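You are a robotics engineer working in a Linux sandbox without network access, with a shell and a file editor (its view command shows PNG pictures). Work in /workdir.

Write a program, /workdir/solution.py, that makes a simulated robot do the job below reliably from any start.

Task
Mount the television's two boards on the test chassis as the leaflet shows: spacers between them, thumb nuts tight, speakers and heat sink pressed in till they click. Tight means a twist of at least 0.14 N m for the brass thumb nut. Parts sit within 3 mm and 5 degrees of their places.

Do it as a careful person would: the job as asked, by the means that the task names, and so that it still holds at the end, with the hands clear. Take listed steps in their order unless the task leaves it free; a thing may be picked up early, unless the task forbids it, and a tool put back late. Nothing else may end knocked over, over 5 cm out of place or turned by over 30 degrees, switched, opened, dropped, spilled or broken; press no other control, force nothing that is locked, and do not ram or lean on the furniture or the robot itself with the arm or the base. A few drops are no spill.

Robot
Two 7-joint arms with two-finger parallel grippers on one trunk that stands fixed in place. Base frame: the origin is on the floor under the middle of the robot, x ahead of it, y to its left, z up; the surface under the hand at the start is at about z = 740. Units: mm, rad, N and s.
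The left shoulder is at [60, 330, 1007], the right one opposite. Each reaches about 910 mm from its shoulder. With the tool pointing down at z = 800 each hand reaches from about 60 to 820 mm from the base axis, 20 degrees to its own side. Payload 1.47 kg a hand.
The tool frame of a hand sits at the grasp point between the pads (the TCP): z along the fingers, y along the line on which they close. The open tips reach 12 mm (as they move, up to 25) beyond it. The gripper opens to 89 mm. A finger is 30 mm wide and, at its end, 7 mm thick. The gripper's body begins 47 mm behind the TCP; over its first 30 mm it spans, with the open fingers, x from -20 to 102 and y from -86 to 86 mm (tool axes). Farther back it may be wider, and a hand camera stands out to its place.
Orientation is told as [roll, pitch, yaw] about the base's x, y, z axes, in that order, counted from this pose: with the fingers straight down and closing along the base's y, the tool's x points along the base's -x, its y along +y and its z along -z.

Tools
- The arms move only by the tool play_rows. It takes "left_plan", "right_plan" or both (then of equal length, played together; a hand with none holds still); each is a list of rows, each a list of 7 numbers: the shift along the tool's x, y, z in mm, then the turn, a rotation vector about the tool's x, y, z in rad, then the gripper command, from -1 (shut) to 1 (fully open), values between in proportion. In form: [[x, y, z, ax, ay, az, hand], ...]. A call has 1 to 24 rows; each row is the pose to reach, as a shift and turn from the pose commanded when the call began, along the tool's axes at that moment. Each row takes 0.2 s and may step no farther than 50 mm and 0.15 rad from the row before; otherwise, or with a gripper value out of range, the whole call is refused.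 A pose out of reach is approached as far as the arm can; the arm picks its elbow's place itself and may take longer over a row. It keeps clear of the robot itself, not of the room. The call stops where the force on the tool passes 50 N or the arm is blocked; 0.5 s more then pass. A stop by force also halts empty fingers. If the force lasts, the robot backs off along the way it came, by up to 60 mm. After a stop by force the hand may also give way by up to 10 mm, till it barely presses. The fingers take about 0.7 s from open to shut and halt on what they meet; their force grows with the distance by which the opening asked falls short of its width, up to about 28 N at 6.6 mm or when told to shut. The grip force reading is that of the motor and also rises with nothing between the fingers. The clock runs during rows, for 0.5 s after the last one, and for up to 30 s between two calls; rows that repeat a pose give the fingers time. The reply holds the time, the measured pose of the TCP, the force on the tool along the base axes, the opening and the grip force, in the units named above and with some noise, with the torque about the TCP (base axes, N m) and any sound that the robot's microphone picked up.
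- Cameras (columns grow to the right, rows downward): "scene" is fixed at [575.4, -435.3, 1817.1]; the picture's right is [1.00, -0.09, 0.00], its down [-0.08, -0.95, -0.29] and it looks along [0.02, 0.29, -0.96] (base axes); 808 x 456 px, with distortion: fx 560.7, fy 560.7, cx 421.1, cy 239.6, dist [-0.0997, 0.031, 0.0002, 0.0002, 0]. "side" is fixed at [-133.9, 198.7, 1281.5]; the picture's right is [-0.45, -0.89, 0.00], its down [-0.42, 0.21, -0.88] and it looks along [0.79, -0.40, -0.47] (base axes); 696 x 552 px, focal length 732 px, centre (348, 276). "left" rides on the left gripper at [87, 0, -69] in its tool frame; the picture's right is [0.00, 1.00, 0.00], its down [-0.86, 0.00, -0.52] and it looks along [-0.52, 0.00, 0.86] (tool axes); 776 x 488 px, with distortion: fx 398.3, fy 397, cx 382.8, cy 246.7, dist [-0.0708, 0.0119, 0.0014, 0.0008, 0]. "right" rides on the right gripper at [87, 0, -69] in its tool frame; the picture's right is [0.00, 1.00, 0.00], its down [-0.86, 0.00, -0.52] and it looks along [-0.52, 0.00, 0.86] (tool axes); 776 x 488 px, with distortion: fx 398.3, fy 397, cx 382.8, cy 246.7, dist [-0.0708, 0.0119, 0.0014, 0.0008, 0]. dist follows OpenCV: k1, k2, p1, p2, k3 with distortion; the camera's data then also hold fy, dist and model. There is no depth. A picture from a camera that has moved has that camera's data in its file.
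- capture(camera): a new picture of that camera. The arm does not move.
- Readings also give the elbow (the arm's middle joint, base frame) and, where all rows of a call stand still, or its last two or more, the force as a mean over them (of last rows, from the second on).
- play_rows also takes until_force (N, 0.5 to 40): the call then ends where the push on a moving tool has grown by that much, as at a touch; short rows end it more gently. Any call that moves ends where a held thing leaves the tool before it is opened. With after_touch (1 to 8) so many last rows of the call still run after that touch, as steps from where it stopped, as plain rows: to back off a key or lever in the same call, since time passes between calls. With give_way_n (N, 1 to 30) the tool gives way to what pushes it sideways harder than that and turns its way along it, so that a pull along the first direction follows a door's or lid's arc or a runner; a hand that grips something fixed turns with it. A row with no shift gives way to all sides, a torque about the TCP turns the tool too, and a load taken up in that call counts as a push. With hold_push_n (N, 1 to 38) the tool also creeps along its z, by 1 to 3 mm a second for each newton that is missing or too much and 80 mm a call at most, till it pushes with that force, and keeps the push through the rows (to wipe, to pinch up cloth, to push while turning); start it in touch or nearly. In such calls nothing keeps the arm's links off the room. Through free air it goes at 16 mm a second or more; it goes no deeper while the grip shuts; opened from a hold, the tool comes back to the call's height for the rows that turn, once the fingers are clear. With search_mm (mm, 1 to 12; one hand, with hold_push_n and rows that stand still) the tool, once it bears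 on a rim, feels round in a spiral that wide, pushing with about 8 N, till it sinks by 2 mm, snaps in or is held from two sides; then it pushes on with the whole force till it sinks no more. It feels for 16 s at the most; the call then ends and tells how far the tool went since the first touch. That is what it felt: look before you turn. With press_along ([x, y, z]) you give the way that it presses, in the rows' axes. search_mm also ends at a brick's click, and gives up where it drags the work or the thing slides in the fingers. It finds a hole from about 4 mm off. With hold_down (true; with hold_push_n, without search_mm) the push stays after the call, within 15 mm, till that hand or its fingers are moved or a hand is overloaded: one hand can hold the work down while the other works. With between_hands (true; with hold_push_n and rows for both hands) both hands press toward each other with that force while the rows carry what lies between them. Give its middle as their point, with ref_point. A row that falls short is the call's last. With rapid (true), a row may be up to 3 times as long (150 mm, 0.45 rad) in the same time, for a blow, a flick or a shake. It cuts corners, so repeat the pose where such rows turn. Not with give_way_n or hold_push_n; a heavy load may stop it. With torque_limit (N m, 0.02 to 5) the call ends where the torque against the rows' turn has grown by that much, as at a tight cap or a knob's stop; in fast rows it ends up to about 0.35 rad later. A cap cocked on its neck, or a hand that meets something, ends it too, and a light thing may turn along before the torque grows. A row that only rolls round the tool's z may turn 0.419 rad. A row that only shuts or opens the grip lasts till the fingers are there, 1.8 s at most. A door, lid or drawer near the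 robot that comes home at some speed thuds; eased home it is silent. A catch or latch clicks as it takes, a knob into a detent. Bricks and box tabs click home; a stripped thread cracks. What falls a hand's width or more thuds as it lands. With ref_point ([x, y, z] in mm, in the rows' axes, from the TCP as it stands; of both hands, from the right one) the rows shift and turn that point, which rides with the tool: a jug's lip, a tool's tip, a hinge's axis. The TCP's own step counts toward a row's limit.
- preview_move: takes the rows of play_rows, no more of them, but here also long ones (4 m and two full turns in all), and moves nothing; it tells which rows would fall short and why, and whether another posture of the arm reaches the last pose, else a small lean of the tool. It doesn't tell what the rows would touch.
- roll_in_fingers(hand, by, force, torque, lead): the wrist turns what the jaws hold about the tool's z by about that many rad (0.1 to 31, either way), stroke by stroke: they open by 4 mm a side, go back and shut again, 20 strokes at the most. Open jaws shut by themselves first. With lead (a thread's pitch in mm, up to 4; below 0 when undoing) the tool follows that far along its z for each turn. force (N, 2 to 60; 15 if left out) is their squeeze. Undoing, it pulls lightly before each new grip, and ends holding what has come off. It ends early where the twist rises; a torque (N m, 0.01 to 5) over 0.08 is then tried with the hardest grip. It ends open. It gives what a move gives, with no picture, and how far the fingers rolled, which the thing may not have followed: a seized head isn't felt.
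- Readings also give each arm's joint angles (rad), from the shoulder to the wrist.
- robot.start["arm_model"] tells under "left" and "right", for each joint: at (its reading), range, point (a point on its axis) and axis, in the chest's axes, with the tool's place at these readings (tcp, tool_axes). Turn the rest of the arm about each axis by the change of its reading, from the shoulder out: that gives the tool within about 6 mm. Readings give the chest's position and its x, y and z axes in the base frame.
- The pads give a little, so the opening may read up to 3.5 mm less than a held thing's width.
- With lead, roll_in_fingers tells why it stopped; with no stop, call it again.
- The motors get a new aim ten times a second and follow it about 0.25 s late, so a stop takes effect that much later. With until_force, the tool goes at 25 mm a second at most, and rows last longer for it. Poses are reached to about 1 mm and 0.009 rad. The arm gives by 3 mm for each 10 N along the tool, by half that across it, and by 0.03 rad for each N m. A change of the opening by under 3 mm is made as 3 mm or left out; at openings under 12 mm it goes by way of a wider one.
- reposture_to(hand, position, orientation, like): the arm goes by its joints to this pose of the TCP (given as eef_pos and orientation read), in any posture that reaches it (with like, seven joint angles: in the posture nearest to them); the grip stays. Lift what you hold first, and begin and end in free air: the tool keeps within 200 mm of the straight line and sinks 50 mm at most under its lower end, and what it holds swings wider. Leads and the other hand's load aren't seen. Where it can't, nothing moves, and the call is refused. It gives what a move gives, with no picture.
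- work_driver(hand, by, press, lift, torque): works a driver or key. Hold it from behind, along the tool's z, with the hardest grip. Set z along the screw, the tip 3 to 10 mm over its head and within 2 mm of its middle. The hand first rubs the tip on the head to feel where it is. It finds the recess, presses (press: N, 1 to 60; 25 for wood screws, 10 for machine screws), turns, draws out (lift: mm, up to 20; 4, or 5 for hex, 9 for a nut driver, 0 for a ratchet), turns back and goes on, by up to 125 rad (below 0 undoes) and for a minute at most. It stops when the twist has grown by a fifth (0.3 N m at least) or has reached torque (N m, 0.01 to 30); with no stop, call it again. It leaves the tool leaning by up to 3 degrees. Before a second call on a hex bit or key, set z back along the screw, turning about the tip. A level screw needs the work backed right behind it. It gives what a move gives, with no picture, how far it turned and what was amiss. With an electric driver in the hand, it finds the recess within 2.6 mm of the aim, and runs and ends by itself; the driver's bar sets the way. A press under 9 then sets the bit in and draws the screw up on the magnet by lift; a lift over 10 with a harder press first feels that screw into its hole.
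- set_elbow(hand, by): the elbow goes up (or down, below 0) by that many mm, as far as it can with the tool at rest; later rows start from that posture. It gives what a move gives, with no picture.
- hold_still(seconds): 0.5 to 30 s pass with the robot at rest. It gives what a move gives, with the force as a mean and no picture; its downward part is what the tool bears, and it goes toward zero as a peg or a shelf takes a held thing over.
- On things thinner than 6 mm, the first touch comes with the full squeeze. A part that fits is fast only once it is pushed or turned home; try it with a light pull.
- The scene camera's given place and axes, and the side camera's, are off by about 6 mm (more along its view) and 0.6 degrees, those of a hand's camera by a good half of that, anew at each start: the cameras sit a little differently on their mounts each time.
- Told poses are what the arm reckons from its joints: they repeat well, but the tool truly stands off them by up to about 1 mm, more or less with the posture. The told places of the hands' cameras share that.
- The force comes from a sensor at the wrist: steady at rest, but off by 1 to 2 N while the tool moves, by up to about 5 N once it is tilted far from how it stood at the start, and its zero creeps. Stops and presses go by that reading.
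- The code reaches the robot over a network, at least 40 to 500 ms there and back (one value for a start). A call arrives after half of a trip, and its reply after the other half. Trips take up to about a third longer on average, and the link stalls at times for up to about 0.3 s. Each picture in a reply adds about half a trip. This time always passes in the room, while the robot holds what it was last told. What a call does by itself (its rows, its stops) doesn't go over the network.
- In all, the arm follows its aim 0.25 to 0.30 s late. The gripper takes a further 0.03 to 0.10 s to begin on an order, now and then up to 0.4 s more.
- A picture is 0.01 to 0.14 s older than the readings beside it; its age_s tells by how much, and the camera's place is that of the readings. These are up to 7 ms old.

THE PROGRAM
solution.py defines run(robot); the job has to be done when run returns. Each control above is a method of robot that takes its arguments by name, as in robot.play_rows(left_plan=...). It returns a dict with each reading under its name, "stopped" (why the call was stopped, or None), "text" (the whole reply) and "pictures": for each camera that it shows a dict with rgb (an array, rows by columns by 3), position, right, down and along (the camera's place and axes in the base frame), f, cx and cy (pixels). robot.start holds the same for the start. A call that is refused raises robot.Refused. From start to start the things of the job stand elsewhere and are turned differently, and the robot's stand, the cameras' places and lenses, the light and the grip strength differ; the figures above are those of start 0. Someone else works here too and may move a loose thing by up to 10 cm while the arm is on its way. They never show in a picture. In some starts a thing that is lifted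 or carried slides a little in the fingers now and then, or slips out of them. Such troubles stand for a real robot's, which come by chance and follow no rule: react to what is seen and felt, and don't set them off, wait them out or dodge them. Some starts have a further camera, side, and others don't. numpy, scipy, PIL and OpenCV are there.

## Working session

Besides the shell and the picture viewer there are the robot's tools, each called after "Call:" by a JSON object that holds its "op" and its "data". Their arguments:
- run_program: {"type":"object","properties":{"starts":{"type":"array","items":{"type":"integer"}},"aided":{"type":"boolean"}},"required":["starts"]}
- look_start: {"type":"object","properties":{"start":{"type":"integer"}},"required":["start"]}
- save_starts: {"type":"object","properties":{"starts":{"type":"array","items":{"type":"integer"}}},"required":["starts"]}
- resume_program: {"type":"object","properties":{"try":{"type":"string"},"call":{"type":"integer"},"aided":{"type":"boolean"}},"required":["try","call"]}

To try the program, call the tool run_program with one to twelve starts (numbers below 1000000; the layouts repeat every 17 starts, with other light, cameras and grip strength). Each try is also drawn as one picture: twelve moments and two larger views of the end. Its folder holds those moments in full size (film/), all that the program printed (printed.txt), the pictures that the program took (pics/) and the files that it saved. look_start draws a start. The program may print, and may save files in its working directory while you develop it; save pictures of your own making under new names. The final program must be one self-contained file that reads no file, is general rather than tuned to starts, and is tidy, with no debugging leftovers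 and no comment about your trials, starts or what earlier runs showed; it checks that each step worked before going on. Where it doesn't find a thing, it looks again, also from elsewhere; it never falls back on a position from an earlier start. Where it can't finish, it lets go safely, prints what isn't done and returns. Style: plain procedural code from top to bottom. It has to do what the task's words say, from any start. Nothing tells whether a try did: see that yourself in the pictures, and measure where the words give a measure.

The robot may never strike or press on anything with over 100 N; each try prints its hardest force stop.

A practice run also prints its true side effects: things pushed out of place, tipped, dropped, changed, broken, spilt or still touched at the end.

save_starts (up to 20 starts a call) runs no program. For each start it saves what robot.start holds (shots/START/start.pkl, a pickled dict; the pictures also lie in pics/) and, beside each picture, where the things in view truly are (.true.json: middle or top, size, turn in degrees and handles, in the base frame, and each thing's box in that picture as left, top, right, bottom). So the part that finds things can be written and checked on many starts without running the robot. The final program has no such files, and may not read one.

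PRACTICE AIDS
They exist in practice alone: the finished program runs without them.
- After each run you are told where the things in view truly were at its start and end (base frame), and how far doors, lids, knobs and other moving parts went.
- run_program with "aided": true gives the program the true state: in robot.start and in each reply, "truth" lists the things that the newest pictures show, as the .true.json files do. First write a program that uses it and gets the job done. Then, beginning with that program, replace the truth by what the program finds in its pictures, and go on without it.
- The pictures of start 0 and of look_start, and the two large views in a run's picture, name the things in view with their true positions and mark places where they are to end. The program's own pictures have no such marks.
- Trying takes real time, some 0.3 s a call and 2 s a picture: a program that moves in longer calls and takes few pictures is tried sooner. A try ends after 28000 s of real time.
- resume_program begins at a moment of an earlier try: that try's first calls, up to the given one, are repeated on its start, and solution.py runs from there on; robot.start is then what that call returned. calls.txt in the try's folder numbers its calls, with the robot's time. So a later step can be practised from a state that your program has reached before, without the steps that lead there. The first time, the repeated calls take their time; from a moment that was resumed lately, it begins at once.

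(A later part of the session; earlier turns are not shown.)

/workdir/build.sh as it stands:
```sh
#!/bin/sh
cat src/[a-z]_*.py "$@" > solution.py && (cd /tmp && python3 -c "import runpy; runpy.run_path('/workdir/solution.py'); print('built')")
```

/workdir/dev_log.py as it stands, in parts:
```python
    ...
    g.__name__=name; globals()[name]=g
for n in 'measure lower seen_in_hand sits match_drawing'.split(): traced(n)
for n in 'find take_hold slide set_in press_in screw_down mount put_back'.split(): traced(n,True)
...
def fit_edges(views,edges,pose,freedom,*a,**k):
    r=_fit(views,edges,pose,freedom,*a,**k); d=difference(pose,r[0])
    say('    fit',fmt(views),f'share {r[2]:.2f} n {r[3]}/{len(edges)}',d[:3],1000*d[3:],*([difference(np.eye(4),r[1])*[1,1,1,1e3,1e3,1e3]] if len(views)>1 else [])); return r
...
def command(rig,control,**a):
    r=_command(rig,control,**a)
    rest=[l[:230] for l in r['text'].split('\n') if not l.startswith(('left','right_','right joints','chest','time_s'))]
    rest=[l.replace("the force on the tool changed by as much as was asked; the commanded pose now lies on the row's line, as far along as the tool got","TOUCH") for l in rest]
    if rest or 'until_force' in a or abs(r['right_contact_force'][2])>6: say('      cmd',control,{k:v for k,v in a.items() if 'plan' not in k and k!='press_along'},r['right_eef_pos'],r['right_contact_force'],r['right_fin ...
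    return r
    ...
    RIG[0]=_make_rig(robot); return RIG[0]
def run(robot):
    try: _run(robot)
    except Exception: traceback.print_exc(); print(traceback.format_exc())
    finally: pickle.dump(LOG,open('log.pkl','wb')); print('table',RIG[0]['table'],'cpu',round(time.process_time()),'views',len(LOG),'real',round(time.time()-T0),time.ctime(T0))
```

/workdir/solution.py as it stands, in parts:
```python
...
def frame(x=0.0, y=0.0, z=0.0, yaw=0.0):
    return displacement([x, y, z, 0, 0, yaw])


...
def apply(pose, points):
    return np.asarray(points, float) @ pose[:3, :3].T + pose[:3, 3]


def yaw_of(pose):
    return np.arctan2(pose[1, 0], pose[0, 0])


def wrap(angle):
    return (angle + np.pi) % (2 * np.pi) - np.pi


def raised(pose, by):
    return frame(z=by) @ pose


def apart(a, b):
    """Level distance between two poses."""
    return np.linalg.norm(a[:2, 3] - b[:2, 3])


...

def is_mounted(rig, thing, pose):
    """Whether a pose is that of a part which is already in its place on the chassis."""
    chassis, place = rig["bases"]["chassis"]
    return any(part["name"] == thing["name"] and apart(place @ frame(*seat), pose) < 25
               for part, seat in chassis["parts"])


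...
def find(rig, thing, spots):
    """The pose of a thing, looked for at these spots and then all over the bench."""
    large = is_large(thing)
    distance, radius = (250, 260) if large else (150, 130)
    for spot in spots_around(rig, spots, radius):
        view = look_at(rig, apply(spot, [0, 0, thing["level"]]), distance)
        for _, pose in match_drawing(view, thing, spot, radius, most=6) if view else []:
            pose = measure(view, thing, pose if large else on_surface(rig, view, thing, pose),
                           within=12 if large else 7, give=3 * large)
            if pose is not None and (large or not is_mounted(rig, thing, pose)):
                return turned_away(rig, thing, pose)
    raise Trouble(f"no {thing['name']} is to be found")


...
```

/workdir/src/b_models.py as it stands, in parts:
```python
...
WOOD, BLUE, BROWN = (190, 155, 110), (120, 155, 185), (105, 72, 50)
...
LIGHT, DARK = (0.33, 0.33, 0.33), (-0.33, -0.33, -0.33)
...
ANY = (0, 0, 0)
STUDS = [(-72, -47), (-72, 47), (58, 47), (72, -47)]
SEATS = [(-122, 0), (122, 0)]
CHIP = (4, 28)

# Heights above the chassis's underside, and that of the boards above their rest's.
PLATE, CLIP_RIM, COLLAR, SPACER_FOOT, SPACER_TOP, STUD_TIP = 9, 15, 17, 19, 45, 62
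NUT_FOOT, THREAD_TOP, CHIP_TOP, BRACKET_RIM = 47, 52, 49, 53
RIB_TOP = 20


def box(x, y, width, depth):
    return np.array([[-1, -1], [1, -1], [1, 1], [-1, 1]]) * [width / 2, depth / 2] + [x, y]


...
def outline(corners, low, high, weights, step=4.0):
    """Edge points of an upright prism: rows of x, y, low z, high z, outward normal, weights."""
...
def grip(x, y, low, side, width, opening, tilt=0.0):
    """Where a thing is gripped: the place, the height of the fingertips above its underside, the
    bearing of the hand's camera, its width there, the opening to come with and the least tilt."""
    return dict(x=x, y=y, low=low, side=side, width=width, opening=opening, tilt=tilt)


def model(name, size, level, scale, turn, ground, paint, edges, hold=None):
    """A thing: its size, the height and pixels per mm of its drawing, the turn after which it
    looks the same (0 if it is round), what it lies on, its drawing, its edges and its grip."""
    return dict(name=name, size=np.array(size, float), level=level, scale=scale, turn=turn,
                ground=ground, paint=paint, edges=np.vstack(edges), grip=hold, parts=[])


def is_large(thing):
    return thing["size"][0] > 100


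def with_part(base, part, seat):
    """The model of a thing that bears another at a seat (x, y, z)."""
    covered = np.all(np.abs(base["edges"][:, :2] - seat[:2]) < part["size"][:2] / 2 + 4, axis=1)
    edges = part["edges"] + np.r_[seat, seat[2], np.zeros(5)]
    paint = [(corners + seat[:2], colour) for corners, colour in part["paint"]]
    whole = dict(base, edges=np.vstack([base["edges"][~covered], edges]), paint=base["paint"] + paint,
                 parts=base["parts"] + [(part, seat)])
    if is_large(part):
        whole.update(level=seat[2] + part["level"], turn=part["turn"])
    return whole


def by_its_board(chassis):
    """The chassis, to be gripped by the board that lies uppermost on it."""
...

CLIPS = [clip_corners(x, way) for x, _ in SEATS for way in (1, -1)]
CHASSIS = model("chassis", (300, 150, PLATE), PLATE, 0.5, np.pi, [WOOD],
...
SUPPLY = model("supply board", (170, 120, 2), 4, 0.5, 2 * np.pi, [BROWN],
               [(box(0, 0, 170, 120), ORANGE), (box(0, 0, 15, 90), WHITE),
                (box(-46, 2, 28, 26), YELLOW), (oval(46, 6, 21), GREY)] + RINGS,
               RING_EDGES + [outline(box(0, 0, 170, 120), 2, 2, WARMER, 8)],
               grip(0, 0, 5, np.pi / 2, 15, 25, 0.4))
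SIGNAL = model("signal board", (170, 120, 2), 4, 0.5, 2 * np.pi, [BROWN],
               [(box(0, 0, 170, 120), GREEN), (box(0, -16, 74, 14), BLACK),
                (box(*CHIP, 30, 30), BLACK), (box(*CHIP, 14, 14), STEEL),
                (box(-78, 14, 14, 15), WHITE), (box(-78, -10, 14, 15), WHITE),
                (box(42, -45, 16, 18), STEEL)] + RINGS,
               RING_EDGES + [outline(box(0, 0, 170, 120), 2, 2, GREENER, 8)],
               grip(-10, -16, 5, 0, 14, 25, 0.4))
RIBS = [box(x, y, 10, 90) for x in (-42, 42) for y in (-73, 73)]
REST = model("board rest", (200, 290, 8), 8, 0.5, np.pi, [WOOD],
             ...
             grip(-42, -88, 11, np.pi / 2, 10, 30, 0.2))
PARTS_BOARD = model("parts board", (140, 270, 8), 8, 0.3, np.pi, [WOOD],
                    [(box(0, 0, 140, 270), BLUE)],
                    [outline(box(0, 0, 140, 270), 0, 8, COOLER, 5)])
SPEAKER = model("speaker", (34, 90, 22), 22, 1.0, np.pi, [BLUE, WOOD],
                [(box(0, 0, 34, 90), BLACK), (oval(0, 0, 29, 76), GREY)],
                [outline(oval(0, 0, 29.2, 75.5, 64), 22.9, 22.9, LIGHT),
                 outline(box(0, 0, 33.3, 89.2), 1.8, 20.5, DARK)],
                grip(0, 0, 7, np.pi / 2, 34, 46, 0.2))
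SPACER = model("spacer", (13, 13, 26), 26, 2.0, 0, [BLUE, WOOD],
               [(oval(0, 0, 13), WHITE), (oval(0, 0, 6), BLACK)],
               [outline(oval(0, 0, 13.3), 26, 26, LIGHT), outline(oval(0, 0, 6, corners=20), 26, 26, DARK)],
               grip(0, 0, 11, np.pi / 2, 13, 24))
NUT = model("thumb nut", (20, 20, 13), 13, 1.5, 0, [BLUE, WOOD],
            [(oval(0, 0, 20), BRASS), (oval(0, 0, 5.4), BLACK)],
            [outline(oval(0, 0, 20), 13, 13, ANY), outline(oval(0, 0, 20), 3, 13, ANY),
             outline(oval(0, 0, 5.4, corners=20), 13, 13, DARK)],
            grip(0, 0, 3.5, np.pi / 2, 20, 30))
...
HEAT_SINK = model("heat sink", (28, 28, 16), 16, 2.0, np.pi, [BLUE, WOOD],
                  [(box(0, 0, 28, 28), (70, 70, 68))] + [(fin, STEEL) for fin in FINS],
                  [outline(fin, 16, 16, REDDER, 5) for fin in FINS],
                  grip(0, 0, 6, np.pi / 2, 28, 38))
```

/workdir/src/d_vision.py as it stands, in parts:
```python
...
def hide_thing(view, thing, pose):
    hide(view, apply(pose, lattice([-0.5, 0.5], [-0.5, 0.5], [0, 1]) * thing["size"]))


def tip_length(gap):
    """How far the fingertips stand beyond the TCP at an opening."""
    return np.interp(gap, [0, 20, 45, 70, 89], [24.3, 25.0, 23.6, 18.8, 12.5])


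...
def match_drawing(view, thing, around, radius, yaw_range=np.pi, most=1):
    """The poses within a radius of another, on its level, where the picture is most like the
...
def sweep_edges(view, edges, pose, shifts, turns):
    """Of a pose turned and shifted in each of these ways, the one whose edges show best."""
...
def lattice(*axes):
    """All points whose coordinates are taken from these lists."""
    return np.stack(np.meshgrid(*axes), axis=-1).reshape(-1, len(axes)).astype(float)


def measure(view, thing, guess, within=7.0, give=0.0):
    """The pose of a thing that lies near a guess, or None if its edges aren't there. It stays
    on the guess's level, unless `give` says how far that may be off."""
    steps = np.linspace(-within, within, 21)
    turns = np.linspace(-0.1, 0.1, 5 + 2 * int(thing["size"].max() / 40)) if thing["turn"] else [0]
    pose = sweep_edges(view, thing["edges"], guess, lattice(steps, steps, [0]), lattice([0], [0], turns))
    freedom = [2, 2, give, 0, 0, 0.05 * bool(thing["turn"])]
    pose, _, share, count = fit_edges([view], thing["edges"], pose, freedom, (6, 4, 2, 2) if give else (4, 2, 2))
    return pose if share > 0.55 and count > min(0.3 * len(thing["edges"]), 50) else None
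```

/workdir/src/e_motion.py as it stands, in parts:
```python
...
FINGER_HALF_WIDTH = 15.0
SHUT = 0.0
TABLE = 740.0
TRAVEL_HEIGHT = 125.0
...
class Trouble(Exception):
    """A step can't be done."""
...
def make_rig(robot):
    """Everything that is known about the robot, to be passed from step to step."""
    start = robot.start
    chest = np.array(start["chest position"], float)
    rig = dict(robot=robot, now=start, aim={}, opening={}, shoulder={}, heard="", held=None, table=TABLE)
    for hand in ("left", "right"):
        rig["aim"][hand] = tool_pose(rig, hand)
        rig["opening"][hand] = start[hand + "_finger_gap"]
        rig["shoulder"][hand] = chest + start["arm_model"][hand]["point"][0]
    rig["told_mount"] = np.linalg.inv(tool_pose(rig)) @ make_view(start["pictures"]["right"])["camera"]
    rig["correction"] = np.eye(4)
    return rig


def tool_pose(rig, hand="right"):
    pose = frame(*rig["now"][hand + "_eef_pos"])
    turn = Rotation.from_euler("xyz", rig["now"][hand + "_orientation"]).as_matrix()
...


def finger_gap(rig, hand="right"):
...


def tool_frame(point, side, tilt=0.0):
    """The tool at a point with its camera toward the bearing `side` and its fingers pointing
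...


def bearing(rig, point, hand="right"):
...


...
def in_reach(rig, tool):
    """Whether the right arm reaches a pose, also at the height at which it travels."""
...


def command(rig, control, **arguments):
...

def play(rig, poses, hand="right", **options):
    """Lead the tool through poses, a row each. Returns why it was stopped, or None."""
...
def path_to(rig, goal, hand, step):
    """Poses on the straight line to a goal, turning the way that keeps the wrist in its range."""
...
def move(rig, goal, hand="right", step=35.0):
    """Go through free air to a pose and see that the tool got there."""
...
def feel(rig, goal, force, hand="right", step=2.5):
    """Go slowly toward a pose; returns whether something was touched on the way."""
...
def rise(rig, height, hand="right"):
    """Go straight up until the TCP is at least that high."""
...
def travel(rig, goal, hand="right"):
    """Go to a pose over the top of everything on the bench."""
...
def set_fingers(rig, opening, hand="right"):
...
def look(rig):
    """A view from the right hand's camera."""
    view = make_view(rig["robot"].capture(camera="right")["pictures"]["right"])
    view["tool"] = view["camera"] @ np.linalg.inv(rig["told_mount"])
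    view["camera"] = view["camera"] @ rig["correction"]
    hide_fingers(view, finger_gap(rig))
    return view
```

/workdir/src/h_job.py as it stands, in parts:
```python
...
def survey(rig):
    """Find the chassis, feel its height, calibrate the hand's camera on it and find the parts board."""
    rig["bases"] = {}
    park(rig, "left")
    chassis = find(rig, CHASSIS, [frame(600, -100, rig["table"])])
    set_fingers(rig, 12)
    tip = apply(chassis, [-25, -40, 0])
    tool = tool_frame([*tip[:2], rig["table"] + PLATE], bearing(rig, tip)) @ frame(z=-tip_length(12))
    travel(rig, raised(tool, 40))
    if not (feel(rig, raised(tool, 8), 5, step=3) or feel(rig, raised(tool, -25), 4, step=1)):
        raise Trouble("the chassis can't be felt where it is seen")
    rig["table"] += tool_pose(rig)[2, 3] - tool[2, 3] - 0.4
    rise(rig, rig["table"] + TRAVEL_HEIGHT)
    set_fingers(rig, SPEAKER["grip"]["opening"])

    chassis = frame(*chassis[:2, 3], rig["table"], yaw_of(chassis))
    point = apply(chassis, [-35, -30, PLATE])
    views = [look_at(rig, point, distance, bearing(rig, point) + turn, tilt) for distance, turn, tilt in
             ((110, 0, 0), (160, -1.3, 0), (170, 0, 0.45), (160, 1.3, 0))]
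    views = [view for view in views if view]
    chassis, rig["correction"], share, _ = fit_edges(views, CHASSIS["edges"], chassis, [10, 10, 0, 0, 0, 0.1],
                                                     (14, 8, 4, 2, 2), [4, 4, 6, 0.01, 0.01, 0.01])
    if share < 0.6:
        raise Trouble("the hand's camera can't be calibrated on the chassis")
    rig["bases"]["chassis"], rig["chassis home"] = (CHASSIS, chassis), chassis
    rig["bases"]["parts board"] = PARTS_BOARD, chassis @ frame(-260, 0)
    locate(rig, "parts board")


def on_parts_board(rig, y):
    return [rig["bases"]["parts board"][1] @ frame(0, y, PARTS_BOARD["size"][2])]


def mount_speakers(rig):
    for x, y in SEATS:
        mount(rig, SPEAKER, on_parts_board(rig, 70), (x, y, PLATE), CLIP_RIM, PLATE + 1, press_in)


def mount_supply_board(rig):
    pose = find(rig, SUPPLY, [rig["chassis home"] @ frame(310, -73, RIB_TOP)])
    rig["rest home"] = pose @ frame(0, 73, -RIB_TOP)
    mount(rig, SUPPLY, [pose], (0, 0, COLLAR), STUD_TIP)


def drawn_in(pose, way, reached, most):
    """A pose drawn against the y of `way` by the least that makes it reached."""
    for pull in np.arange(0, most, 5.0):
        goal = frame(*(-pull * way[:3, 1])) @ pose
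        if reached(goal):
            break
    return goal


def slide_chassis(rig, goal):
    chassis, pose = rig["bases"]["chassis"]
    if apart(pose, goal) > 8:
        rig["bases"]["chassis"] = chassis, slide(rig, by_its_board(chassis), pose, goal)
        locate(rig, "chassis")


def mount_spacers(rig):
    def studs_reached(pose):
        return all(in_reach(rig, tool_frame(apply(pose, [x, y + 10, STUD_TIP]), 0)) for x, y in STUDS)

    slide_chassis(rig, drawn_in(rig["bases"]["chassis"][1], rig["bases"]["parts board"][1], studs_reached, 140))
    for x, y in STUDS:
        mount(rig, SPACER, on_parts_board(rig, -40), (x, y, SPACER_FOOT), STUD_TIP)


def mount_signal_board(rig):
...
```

View /workdir/v/a.png

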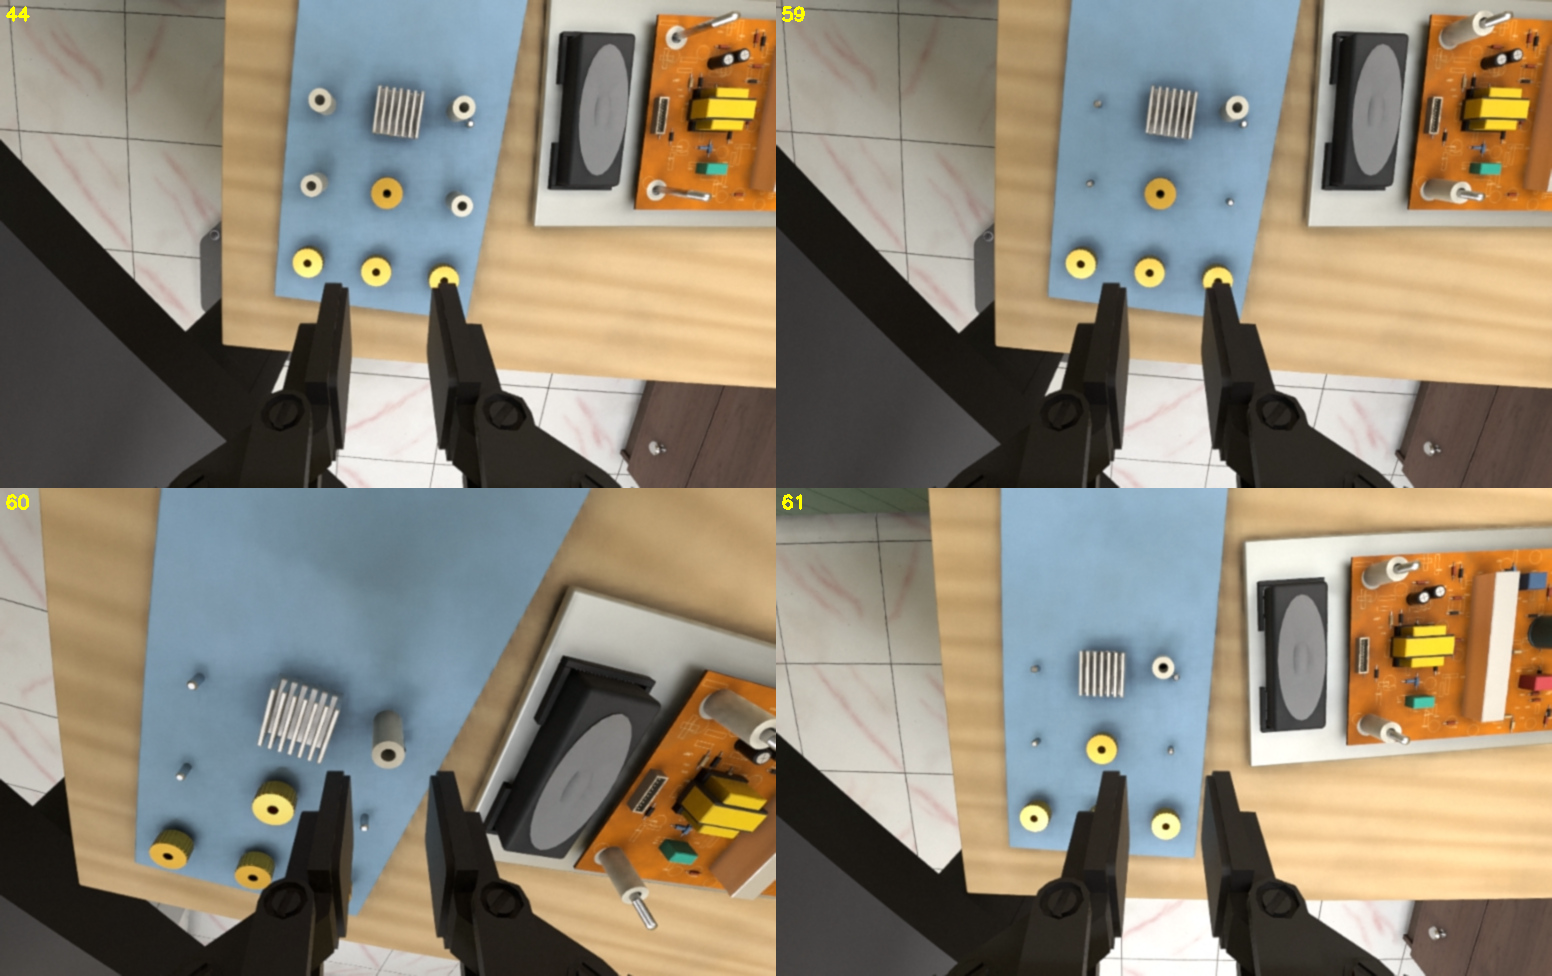

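```bash
cd /workdir && cp -r src src_022 && python3 - <<'E'
import re
def sub(f,a,b):
    s=open(f).read(); assert s.count(a)==1,(f,a,s.count(a)); open(f,'w').write(s.replace(a,b))
f='src/b_models.py'
sub(f,'''CHIP = (4, 28)

# Heights above the chassis's underside, and that of the boards above their rest's.
PLATE, CLIP_RIM, COLLAR, SPACER_FOOT, SPACER_TOP, STUD_TIP = 9, 15, 17, 19, 45, 62
NUT_FOOT, THREAD_TOP, CHIP_TOP, BRACKET_RIM = 47, 52, 49, 53
RIB_TOP = 20
''','''CHIP = (4, 28)
PEGS = [(x, y, 0) for x in (-46, 46) for y in (-50, 0, 50)]

# Heights above the underside of the chassis, of the signal board and of the boards' rest.
PLATE, CLIP_RIM, COLLAR, SPACER_FOOT, SPACER_TOP = 9, 15, 17, 19, 45
NUT_FOOT, THREAD_TOP, STUD_TIP = 47, 52, 62
CHIP_TOP, BRACKET_RIM = 4, 8
RIB_TOP = 20
''')
s=open(f).read()
a=s.index('def with_part'); b=s.index('CLIPS = [')
s=s[:a]+'''def with_part(base, part, seat):
    """The model of a thing that bears another at a seat (x, y, z). A board has play there, so
    its edges don't count toward those of the whole."""
    covered = np.all(np.abs(base["edges"][:, :2] - seat[:2]) < part["size"][:2] / 2 + 4, axis=1)
    paint = [(corners + seat[:2], colour) for corners, colour in part["paint"]]
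    whole = dict(base, edges=base["edges"][~covered], paint=base["paint"] + paint,
                 parts=base["parts"] + [(part, seat)])
    if is_large(part):
        return dict(whole, level=seat[2] + part["level"], turn=part["turn"])
    return dict(whole, edges=np.vstack([whole["edges"], part["edges"] + np.r_[seat, seat[2], np.zeros(5)]]))


'''+s[b:]
a=s.index('RIBS = ['); b=s.index('PARTS_BOARD = ')
s=s[:a]+'''RIBS = [box(x, y, 9.2, 89) for x in (-40, 40) for y in (-73.2, 73.2)]
REST = model("board rest", (200, 290, 8), 8, 0.5, np.pi, [WOOD],
             [(box(0, 0, 200, 290), BROWN)],
             [outline(box(0, 0, 200, 290), 0, 7.2, DARK, 5)] + [outline(rib, 19.2, 19.2, ANY, 8) for rib in RIBS],
             grip(-40, -88, 11, np.pi / 2, 10, 30, 0.2))
'''+s[b:]
open(f,'w').write(s)

f='src/d_vision.py'
sub(f,'''def measure(view, thing, guess, within=7.0, give=0.0):''','''def edges_in_sight(view, thing, pose):
    """The edge points of a thing that no board on it hides."""
    edges, eye = thing["edges"], apply(np.linalg.inv(pose), view["camera"][:3, 3])
    for part, seat in thing["parts"]:
        if is_large(part):
            share = (seat[2] - edges[:, 3:4]) / (eye[2] - edges[:, 3:4])
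            off = np.abs(edges[:, :2] + share * (eye[:2] - edges[:, :2]) - seat[:2])
            edges = edges[(share[:, 0] < 0) | np.any(off > part["size"][:2] / 2 + 4, axis=1)]
    return edges


def measure(view, thing, guess, within=7.0, give=0.0):''')
sub(f,'''    pose = sweep_edges(view, thing["edges"], guess, lattice(steps, steps, [0]), lattice([0], [0], turns))
''','''    edges = edges_in_sight(view, thing, guess)
    pose = sweep_edges(view, edges, guess, lattice(steps, steps, [0]), lattice([0], [0], turns))
''')
sub(f,'''fit_edges([view], thing["edges"], pose, freedom, (6, 4, 2, 2) if give else (4, 2, 2))
    return pose if share > 0.55 and count > min(0.3 * len(thing["edges"]), 50) else None''','''fit_edges([view], edges, pose, freedom, (6, 4, 2, 2) if give else (4, 2, 2))
    return pose if share > 0.55 and count > min(0.3 * len(edges), 50) else None''')

f='src/e_motion.py'
sub(f,'''    """A view from the right hand's camera."""
    view = make_view''','''    """A view from the right hand's camera."""
    view = rig["view"] = make_view''')
sub(f,'''rig = dict(robot=robot, now=start, aim={}, opening={}, shoulder={}, heard="", held=None, table=TABLE)''','''rig = dict(robot=robot, now=start, aim={}, opening={}, shoulder={}, bases={}, heard="", held=None,
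               table=TABLE)''')
E
cat > src/f_find.py <<'E'

# ---------------------------------------------------------------- finding things

def look_at(rig, point, distance, side=None, tilt=0.3):
    """A view of a point that lies so far ahead of the fingers, or None if that is out of reach."""
    side = bearing(rig, point) if side is None else side
    for tilt in np.arange(tilt, 1.0, 0.05):
        tool = tool_frame(point, side, tilt) @ frame(z=-distance)
        if in_reach(rig, tool) and tool[0, 3] > 250:
            travel(rig, tool)
            view = look(rig)
            if rig["held"]:
                hide_thing(view, rig["held"]["thing"], view["tool"] @ rig["held"]["pose"])
            return view
    return None


def place_of(rig, base):
    return rig["bases"][base][1]


def note_place(rig, base, pose):
    """Keep in mind that a base now lies at a pose, as level and as high as before."""
    thing, before = rig["bases"][base]
    rig["bases"][base] = thing, frame(*pose[:2, 3], before[2, 3], yaw_of(pose))


def surface_height(rig, point):
    """The height of what lies uppermost at a place on the bench."""
    height = rig["table"]
    for base, pose in rig["bases"].values():
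        local = apply(np.linalg.inv(pose), point)
        for thing, seat in [(base, (0, 0, 0))] + base["parts"]:
            if thing["size"].max() > 50 and np.all(np.abs(local - seat)[:2] < thing["size"][:2] / 2):
                height = max(height, pose[2, 3] + seat[2] + thing["size"][2])
    return height


def on_surface(rig, view, thing, pose):
    """A part's pose moved along the line of sight until the part stands on what lies there."""
    ray = apply(pose, [0, 0, thing["level"]]) - view["camera"][:3, 3]
    for height in rig["table"] + np.arange(60.0, -1, -1):
        point = pose[:3, 3] + ray * (height - pose[2, 3]) / ray[2]
        if surface_height(rig, point) > height - 0.5:
            break
    return frame(*point[:2], surface_height(rig, point), yaw_of(pose))


def is_mounted(rig, pose):
    """Whether a pose is that of a part which is already in its place on the chassis."""
    chassis, place = rig["bases"]["chassis"]
    return any(not is_large(part) and apart(place @ frame(*seat), pose) < 16 for part, seat in chassis["parts"])


def turned_away(rig, thing, pose):
    """Of the poses in which a thing looks the same, the one whose y points away from the arm."""
    off = wrap(bearing(rig, pose[:3, 3]) + 0.3 - np.pi / 2 - yaw_of(pose))
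    return pose @ frame(yaw=thing["turn"] * np.round(off / thing["turn"]) if thing["turn"] else off)


def spots_around(rig, spots, spacing):
    """Places to search: these first, then the bench within reach, outward from the first."""
    xs, ys = np.arange(350, 900, spacing), np.arange(-700, 400, spacing)
    others = [frame(x, y, spots[0][2, 3]) for x, y in lattice(xs, ys)
              if np.hypot(*([x, y] - rig["shoulder"]["right"][:2])) < 850]
    return spots + sorted(others, key=lambda spot: apart(spot, spots[0]))


def find(rig, thing, spots):
    """The pose of a thing, looked for at these spots and then all over the bench."""
    large = is_large(thing)
    distance, radius = (250, 260) if large else (150, 130)
    for spot in spots_around(rig, spots, radius):
        view = look_at(rig, apply(spot, [0, 0, thing["level"]]), distance)
        for _, pose in match_drawing(view, thing, spot, radius, most=6) if view else []:
            pose = measure(view, thing, pose if large else on_surface(rig, view, thing, pose),
                           within=12 if large else 7, give=3 * large)
            if pose is not None and (large or not is_mounted(rig, pose)):
                return turned_away(rig, thing, pose)
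    raise Trouble(f"no {thing['name']} is to be found")


def confirm(rig, base, view):
    """Whether a view shows a base near where it was; its place is brought up to date."""
    seen = measure(view, *rig["bases"][base], within=10)
    if seen is not None:
        note_place(rig, base, seen)
    return seen is not None


def locate(rig, base, view=None):
    """The pose of a base, which may have been moved: from the given view if that shows it,
    else by looking for it."""
    if not (view and confirm(rig, base, view)):
        note_place(rig, base, find(rig, rig["bases"][base][0], [place_of(rig, base)]))
    return place_of(rig, base)

E
cat > src/g_handle.py <<'E'

# ---------------------------------------------------------------- handling things

def grip_pose(thing, pose, tilt):
    hold = thing["grip"]
    tip = apply(pose, [hold["x"], hold["y"], hold["low"] + FINGER_HALF_WIDTH * np.sin(tilt)])
    return tool_frame(tip, yaw_of(pose) + hold["side"], tilt) @ frame(z=-tip_length(hold["width"]))


def least_tilt(rig, thing, poses):
    """The least tilt of the tool with which the arm reaches a thing at all these poses."""
    for tilt in np.arange(thing["grip"]["tilt"], 1.0, 0.05):
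        if all(in_reach(rig, grip_pose(thing, pose, tilt)) for pose in poses):
            return tilt
    return np.inf


def roomiest_turns(rig, thing, pose):
    """A round part's pose in several turns, first those with most room for the fingers."""
    others = [(point, 2.0) for point in apply(place_of(rig, "parts board"), PEGS)] if thing is NUT else []
    for kind, radius in ((SPACER, 6.5), (NUT, 10.0), (HEAT_SINK, 18.0)):
        others += [(other[:3, 3], radius) for likeness, other in match_drawing(rig["view"], kind, pose, 60, most=3)
                   if likeness > 0.6 and apart(other, pose) > 12]

    def merit(turn):
        turned = pose @ frame(yaw=turn)
        rooms = [10.0]
        for point, radius in others:
            x, y, _ = np.abs(apply(np.linalg.inv(turned), point))
            past = np.array([abs(x - thing["grip"]["opening"] / 2 - 5) - 5, y - FINGER_HALF_WIDTH])
            rooms.append(np.linalg.norm(np.maximum(past, 0)) - radius)
        return min(rooms) - abs(turn) - 20 * least_tilt(rig, thing, [turned])

    return [pose @ frame(yaw=turn) for turn in sorted(np.linspace(-1.6, 1.6, 9), key=merit, reverse=True)]


def let_go(rig, thing):
    set_fingers(rig, thing["grip"]["opening"])
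    rig["held"] = None
    rise(rig, rig["table"] + TRAVEL_HEIGHT)


def take_hold(rig, thing, spots, goal):
    """Find a thing and grip it so that it can be brought to a goal."""
    touches = 0
    for attempt in range(7):
        set_fingers(rig, thing["grip"]["opening"])
        pose = spots[0] if is_large(thing) and not attempt else find(rig, thing, spots)
        spots = [pose] + spots
        if not thing["turn"]:
            pose = roomiest_turns(rig, thing, pose)[touches]
        tilt = least_tilt(rig, thing, [pose, goal])
        if tilt == np.inf:
            raise Trouble(f"the {thing['name']} is out of reach")
        travel(rig, raised(grip_pose(thing, pose, tilt), 45))
        pose = measure(look(rig), thing, pose, give=1.0 * is_large(thing))
        if pose is None:
            continue
        tool = raised(grip_pose(thing, pose, tilt), 2.0 * min(touches, 2))
        move(rig, raised(tool, 25), step=15)
        if feel(rig, tool, 6, step=4):
            touches += 1
        else:
            set_fingers(rig, SHUT)
            if abs(finger_gap(rig) - thing["grip"]["width"]) < 2.5:
                rig["held"] = dict(thing=thing, pose=np.linalg.inv(tool_pose(rig)) @ pose, origin=tool)
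                return
        let_go(rig, thing)
    raise Trouble(f"the {thing['name']} can't be gripped")


def slide(rig, base, goal, handle, seat=(0, 0, 0)):
    """Draw a base over the bench to a goal, by a handle that sits at a seat on it."""
    for _ in range(4):
        if apart(place_of(rig, base), goal) < 15:
            return
        take_hold(rig, handle, [place_of(rig, base) @ frame(*seat)], goal @ frame(*seat))
        held = rig["held"]["pose"] @ np.linalg.inv(frame(*seat))
        level = (tool_pose(rig) @ held)[2, 3]
        try:
            feel(rig, raised(goal, level - goal[2, 3]) @ np.linalg.inv(held), 25, step=5)
        except Slip:
            pass
        note_place(rig, base, tool_pose(rig) @ held)
        let_go(rig, handle)
        locate(rig, base, look(rig))
    raise Trouble(f"the {base} can't be slid to where it is needed")


def see_in_hand(rig, view):
    """Bring the held thing's pose up to date with whatever it has slid in the fingers."""
    thing = rig["held"]["thing"]
    pose = sweep_edges(view, thing["edges"], view["tool"] @ rig["held"]["pose"],
                       lattice([0], [0], np.arange(-12, 2.0)), [[0, 0, 0]])
    freedom = [2, 2, 3, 0.03, 0.03, 0.03] if thing["size"].max() > 50 else [0.7, 0.2, 2, 0, 0, 0]
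    pose, _, share, _ = fit_edges([view], thing["edges"], pose, freedom)
    if share > 0.4:
        rig["held"]["pose"] = np.linalg.inv(view["tool"]) @ pose
    hide_thing(view, thing, view["tool"] @ rig["held"]["pose"])


def foot_height(rig, base):
    """How high the held thing's underside is above that of a base."""
    return (tool_pose(rig) @ rig["held"]["pose"])[2, 3] - place_of(rig, base)[2, 3]


def lower(rig, base, level):
    """Lower the held thing until it touches something, slowly about the level where it should."""
    for above, force, step in ((3, 5, 4), (-3, 3, 0.7)):
        way = foot_height(rig, base) - level - above
        if way > 1 and feel(rig, raised(rig["aim"]["right"], -way), force, step=step):
            return True
    return False


def feel_for_opening(rig, width):
    """Feel round on a rim until the held thing sinks in."""
    down = [float(part) for part in -rig["aim"]["right"][2, :3]]
    play(rig, [rig["aim"]["right"]] * 3, hold_push_n=5, search_mm=width, press_along=down)
    rig["aim"]["right"] = tool_pose(rig)


def set_in(rig, base, seat, rim):
    """Carry the held thing over its seat on a base and lower it past the rim into it.
    Returns whether it went down to the seat."""
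    def tool_at(level):
        return place_of(rig, base) @ frame(*seat[:2], level) @ np.linalg.inv(rig["held"]["pose"])

    def go_over():
        tool = tool_at(rim + 20)
        travel(rig, raised(tool, max(0.0, rig["table"] + TRAVEL_HEIGHT - tool[2, 3])))

    go_over()
    view = look(rig)
    see_in_hand(rig, view)
    if not confirm(rig, base, view) and not is_large(rig["held"]["thing"]):
        locate(rig, base)
        go_over()
    move(rig, tool_at(rim + 10), step=15)
    if not (lower(rig, base, rim) or lower(rig, base, seat[2])):
        return False
    for _ in range(2):
        if foot_height(rig, base) > seat[2] + 1.5:
            feel_for_opening(rig, 4 if foot_height(rig, base) > rim - 2.5 else 2)
    return abs(foot_height(rig, base) - seat[2]) < 2.5


def put_back(rig):
    """Set what the hand holds down where it was taken from."""
    thing, tool = rig["held"]["thing"], rig["held"]["origin"]
    travel(rig, raised(tool, 30))
    feel(rig, raised(tool, -1), 4, step=2)
    let_go(rig, thing)


def press_in(rig, thing, base, seat):
    """Press a part that lies in its seat with the fingertips until it clicks."""
    place = locate(rig, base, look(rig)) @ frame(*seat)
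    top = dict(thing, grip=dict(thing["grip"], low=thing["size"][2], width=thing["size"][0] - 14, tilt=0.0))
    tilt = least_tilt(rig, top, [place @ frame(y=15)])
    tool = grip_pose(top, place @ frame(y=FINGER_HALF_WIDTH * np.cos(tilt) * (tilt > 0)), tilt)
    set_fingers(rig, top["grip"]["width"])
    travel(rig, raised(tool, 14))
    if feel(rig, raised(tool, -3), 4, step=1.5):
        touch = rig["aim"]["right"]
        for depth in np.arange(5.0, 14, 1.5):
            if rig["heard"] or rig["now"]["right_contact_force"][2] > 33:
                break
            play(rig, path_to(rig, raised(touch, -depth), "right", 1.5))
    rise(rig, rig["table"] + TRAVEL_HEIGHT)
    return bool(rig["heard"])


def screw_down(rig, thing, base, seat):
    """Turn a nut that rests on its stud's thread until it is tight."""
    tip = apply(locate(rig, base, look(rig)) @ frame(*seat), [0, 0, 7.5])
    tool = tool_frame(tip, bearing(rig, tip) + 1.05) @ frame(z=-tip_length(thing["grip"]["width"]))
    for _ in range(9):
        travel(rig, tool)
        reply = command(rig, "roll_in_fingers", hand="right", by=2 * np.pi, force=15, torque=0.2, lead=1.0)
        rig["aim"]["right"] = tool_pose(rig)
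        if reply["stopped"]:
            break
    rise(rig, rig["table"] + TRAVEL_HEIGHT)
    return bool(reply["stopped"])


def sits(rig, thing, base, seat):
    """Whether the camera sees a part in its seat, from where it is or else from farther back."""
    whole = with_part(rig["bases"][base][0], thing, seat)
    point = apply(place_of(rig, base), seat)
    for turn in (None, 0.0, 0.9):
        view = look(rig) if turn is None else look_at(rig, point, 130, bearing(rig, point) + turn, 0.2)
        pose = measure(view, whole, place_of(rig, base)) if view else None
        if pose is not None:
            seen = measure(view, thing, pose @ frame(*seat), within=2.5, give=1.5 * is_large(thing))
            if seen is not None and np.linalg.norm(seen[:3, 3] - apply(pose, seat)) < 2.5 + is_large(thing):
                rig["bases"][base] = whole, pose
                return True
    return False


def mount(rig, thing, spots, base, seat, rim, loose_level=None, fasten=None):
    """Fetch a part, set it in its seat on a base, fasten it and see that it sits."""
    loose_seat = (*seat[:2], loose_level or seat[2])
    for _ in range(5):
        try:
            take_hold(rig, thing, spots, place_of(rig, base) @ frame(*seat))
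            move(rig, raised(rig["aim"]["right"], 20), step=5)
            rig["heard"] = ""
            if not any(set_in(rig, base, loose_seat, rim) for _ in range(3)):
                put_back(rig)
                locate(rig, base)
                continue
        except Slip:
            spots = [frame(*tool_pose(rig)[:2, 3], spots[0][2, 3])] + spots
            let_go(rig, thing)
            continue
        let_go(rig, thing)
        if fasten and not fasten(rig, thing, base, seat):
            raise Trouble(f"a {thing['name']} can't be fastened")
        if sits(rig, thing, base, seat):
            return
        spots = [place_of(rig, base) @ frame(*seat)] + spots
    raise Trouble(f"a {thing['name']} can't be brought into its place")
E
python3 - <<'E'
f='/workdir/src/h_job.py'
s=open(f).read()
s=s.replace('''    rig["bases"] = {}\n''','')
a=s.index('def on_parts_board'); b=s.index('def run(robot)')
s=s[:a]+'''def on_parts_board(rig, y):
    return [place_of(rig, "parts board") @ frame(0, y, PARTS_BOARD["size"][2])]


def drawn_in(pose, way, reached, most):
    """A pose drawn against the y of `way` by the least that makes it reached."""
    for pull in np.arange(0, most, 5.0):
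        goal = frame(*(-pull * way[:3, 1])) @ pose
        if reached(goal):
            break
    return goal


def mount_speakers(rig):
    for x, y in SEATS:
        mount(rig, SPEAKER, on_parts_board(rig, 70), "chassis", (x, y, PLATE), CLIP_RIM, PLATE + 1, press_in)


def mount_supply_board(rig):
    pose = find(rig, SUPPLY, [rig["chassis home"] @ frame(310, -73, RIB_TOP)])
    rest = pose @ frame(0, 73)
    rig["bases"]["board rest"] = with_part(REST, SIGNAL, ON_REST), frame(*rest[:2, 3], rig["table"], yaw_of(rest))
    mount(rig, SUPPLY, [pose], "chassis", (0, 0, COLLAR), STUD_TIP)


def mount_spacers(rig):
    def studs_reached(pose):
        return all(in_reach(rig, tool_frame(apply(pose, [x, y + 18, STUD_TIP]), 0)) for x, y in STUDS)

    near = drawn_in(place_of(rig, "chassis"), place_of(rig, "parts board"), studs_reached, 140)
    slide(rig, "chassis", near, SUPPLY, (0, 0, COLLAR))
    for x, y in STUDS:
        mount(rig, SPACER, on_parts_board(rig, -40), "chassis", (x, y, SPACER_FOOT), STUD_TIP)


def mount_signal_board(rig):
    def board_reached(pose):
        return least_tilt(rig, SIGNAL, [pose @ frame(*ON_REST) @ frame(y=15)]) < 0.65

    home = place_of(rig, "board rest")
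    slide(rig, "board rest", drawn_in(home, home, board_reached, 105), rig["bases"]["board rest"][0])
    mount(rig, SIGNAL, [place_of(rig, "board rest") @ frame(*ON_REST)], "chassis", (0, 0, SPACER_TOP), STUD_TIP)
    rig["bases"]["board rest"] = REST, place_of(rig, "board rest")
    slide(rig, "board rest", home, REST)


def mount_nuts(rig):
    for x, y in STUDS:
        mount(rig, NUT, on_parts_board(rig, -70), "chassis", (x, y, NUT_FOOT), STUD_TIP, THREAD_TOP, screw_down)


def mount_heat_sink(rig):
    board = SIGNAL
    for x, y in STUDS:
        board = with_part(board, NUT, (x, y, NUT_FOOT - SPACER_TOP))
    rig["bases"]["signal board"] = board, place_of(rig, "chassis") @ frame(z=SPACER_TOP)
    mount(rig, HEAT_SINK, on_parts_board(rig, -20), "signal board", (*CHIP, CHIP_TOP), BRACKET_RIM,
          CHIP_TOP + 1, press_in)


def return_chassis(rig):
    slide(rig, "chassis", rig["chassis home"], rig["bases"]["signal board"][0], (0, 0, SPACER_TOP))


'''+s[b:]
open(f,'w').write(s)
f='/workdir/src/b_models.py'
s=open(f).read()
s=s.replace("RIB_TOP = 20\n","RIB_TOP = 20\nON_REST = (0, 73, RIB_TOP)\n")
open(f,'w').write(s)
f='/workdir/dev_log.py'
s=open(f).read()
s=s.replace("'measure lower seen_in_hand sits match_drawing'","'measure lower roomiest_turns sits match_drawing'")
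s=s.replace("rest=[l[:230] for l","rest=[l[:330] for l")
open(f,'w').write(s)
E
./build.sh dev_log.py; python3 -m pyflakes solution.py 2>&1 | head
```

```text
built
python3.13: No module named pyflakes
```

```bash
cd /workdir && python3 - <<'E'
def sub(f,a,b):
    s=open(f).read(); assert s.count(a)==1,(f,a,s.count(a)); open(f,'w').write(s.replace(a,b))
f='src/f_find.py'
sub(f,'''def is_mounted(rig, pose):''','''def is_mounted(rig, thing, pose):''')
sub(f,'''any(not is_large(part) and apart(place @ frame(*seat), pose) < 16 for part, seat in chassis["parts"])''','''any(part is thing and apart(place @ frame(*seat), pose) < 25 for part, seat in chassis["parts"])''')
sub(f,'not is_mounted(rig, pose)','not is_mounted(rig, thing, pose)')
E
cat > dev_lint.py <<'E'
import ast,builtins,sys,symtable
src=open(sys.argv[1] if len(sys.argv)>1 else 'solution.py').read()
top=symtable.symtable(src,'s','exec'); names={s.get_name() for s in top.get_symbols() if s.is_assigned() or s.is_imported() or s.is_namespace()}
used=set()
def walk(t):
    for s in t.get_symbols():
        if s.is_referenced() and (s.is_global() or t is top):
            used.add(s.get_name())
            if s.get_name() not in names and not hasattr(builtins,s.get_name()): print('undefined',s.get_name(),'in',t.get_name())
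        if t is not top and s.is_local() and not s.is_referenced() and s.get_name()!='_' and not s.is_namespace() and not any(s.get_name() in [x.get_name() for x in c.get_symbols()] for c in t.get_children()): print('unused local',s.get_name(),'in',t.get_name())
    for c in t.get_children(): walk(c)
walk(top); print('unused',sorted(names-used))
for i,l in enumerate(src.split('\n')):
    if len(l)>120: print('long',i+1,len(l))
E
./build.sh && python3 dev_lint.py; ./build.sh dev_log.py
```

```text
built
unused local low in outline
unused local high in outline
unused local weights in outline
unused local normal in outline
unused local tip in hide_fingers
unused local side in hide_fingers
unused local turned in match_drawing
unused local .0 in genexpr
unused local .0 in genexpr
unused local .0 in genexpr
unused local edges in fit_edges
unused local fitted in misses
unused local mount in misses
unused local .0 in genexpr
unused local grip in play
unused local .0 in genexpr
unused local rig in spots_around
unused local .0 in genexpr
unused local .0 in genexpr
unused local point in survey
unused local .0 in genexpr
unused local .0 in genexpr
unused ['BLUER', 'REDDER', '_', 'clip_corners', 'run']
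built
```

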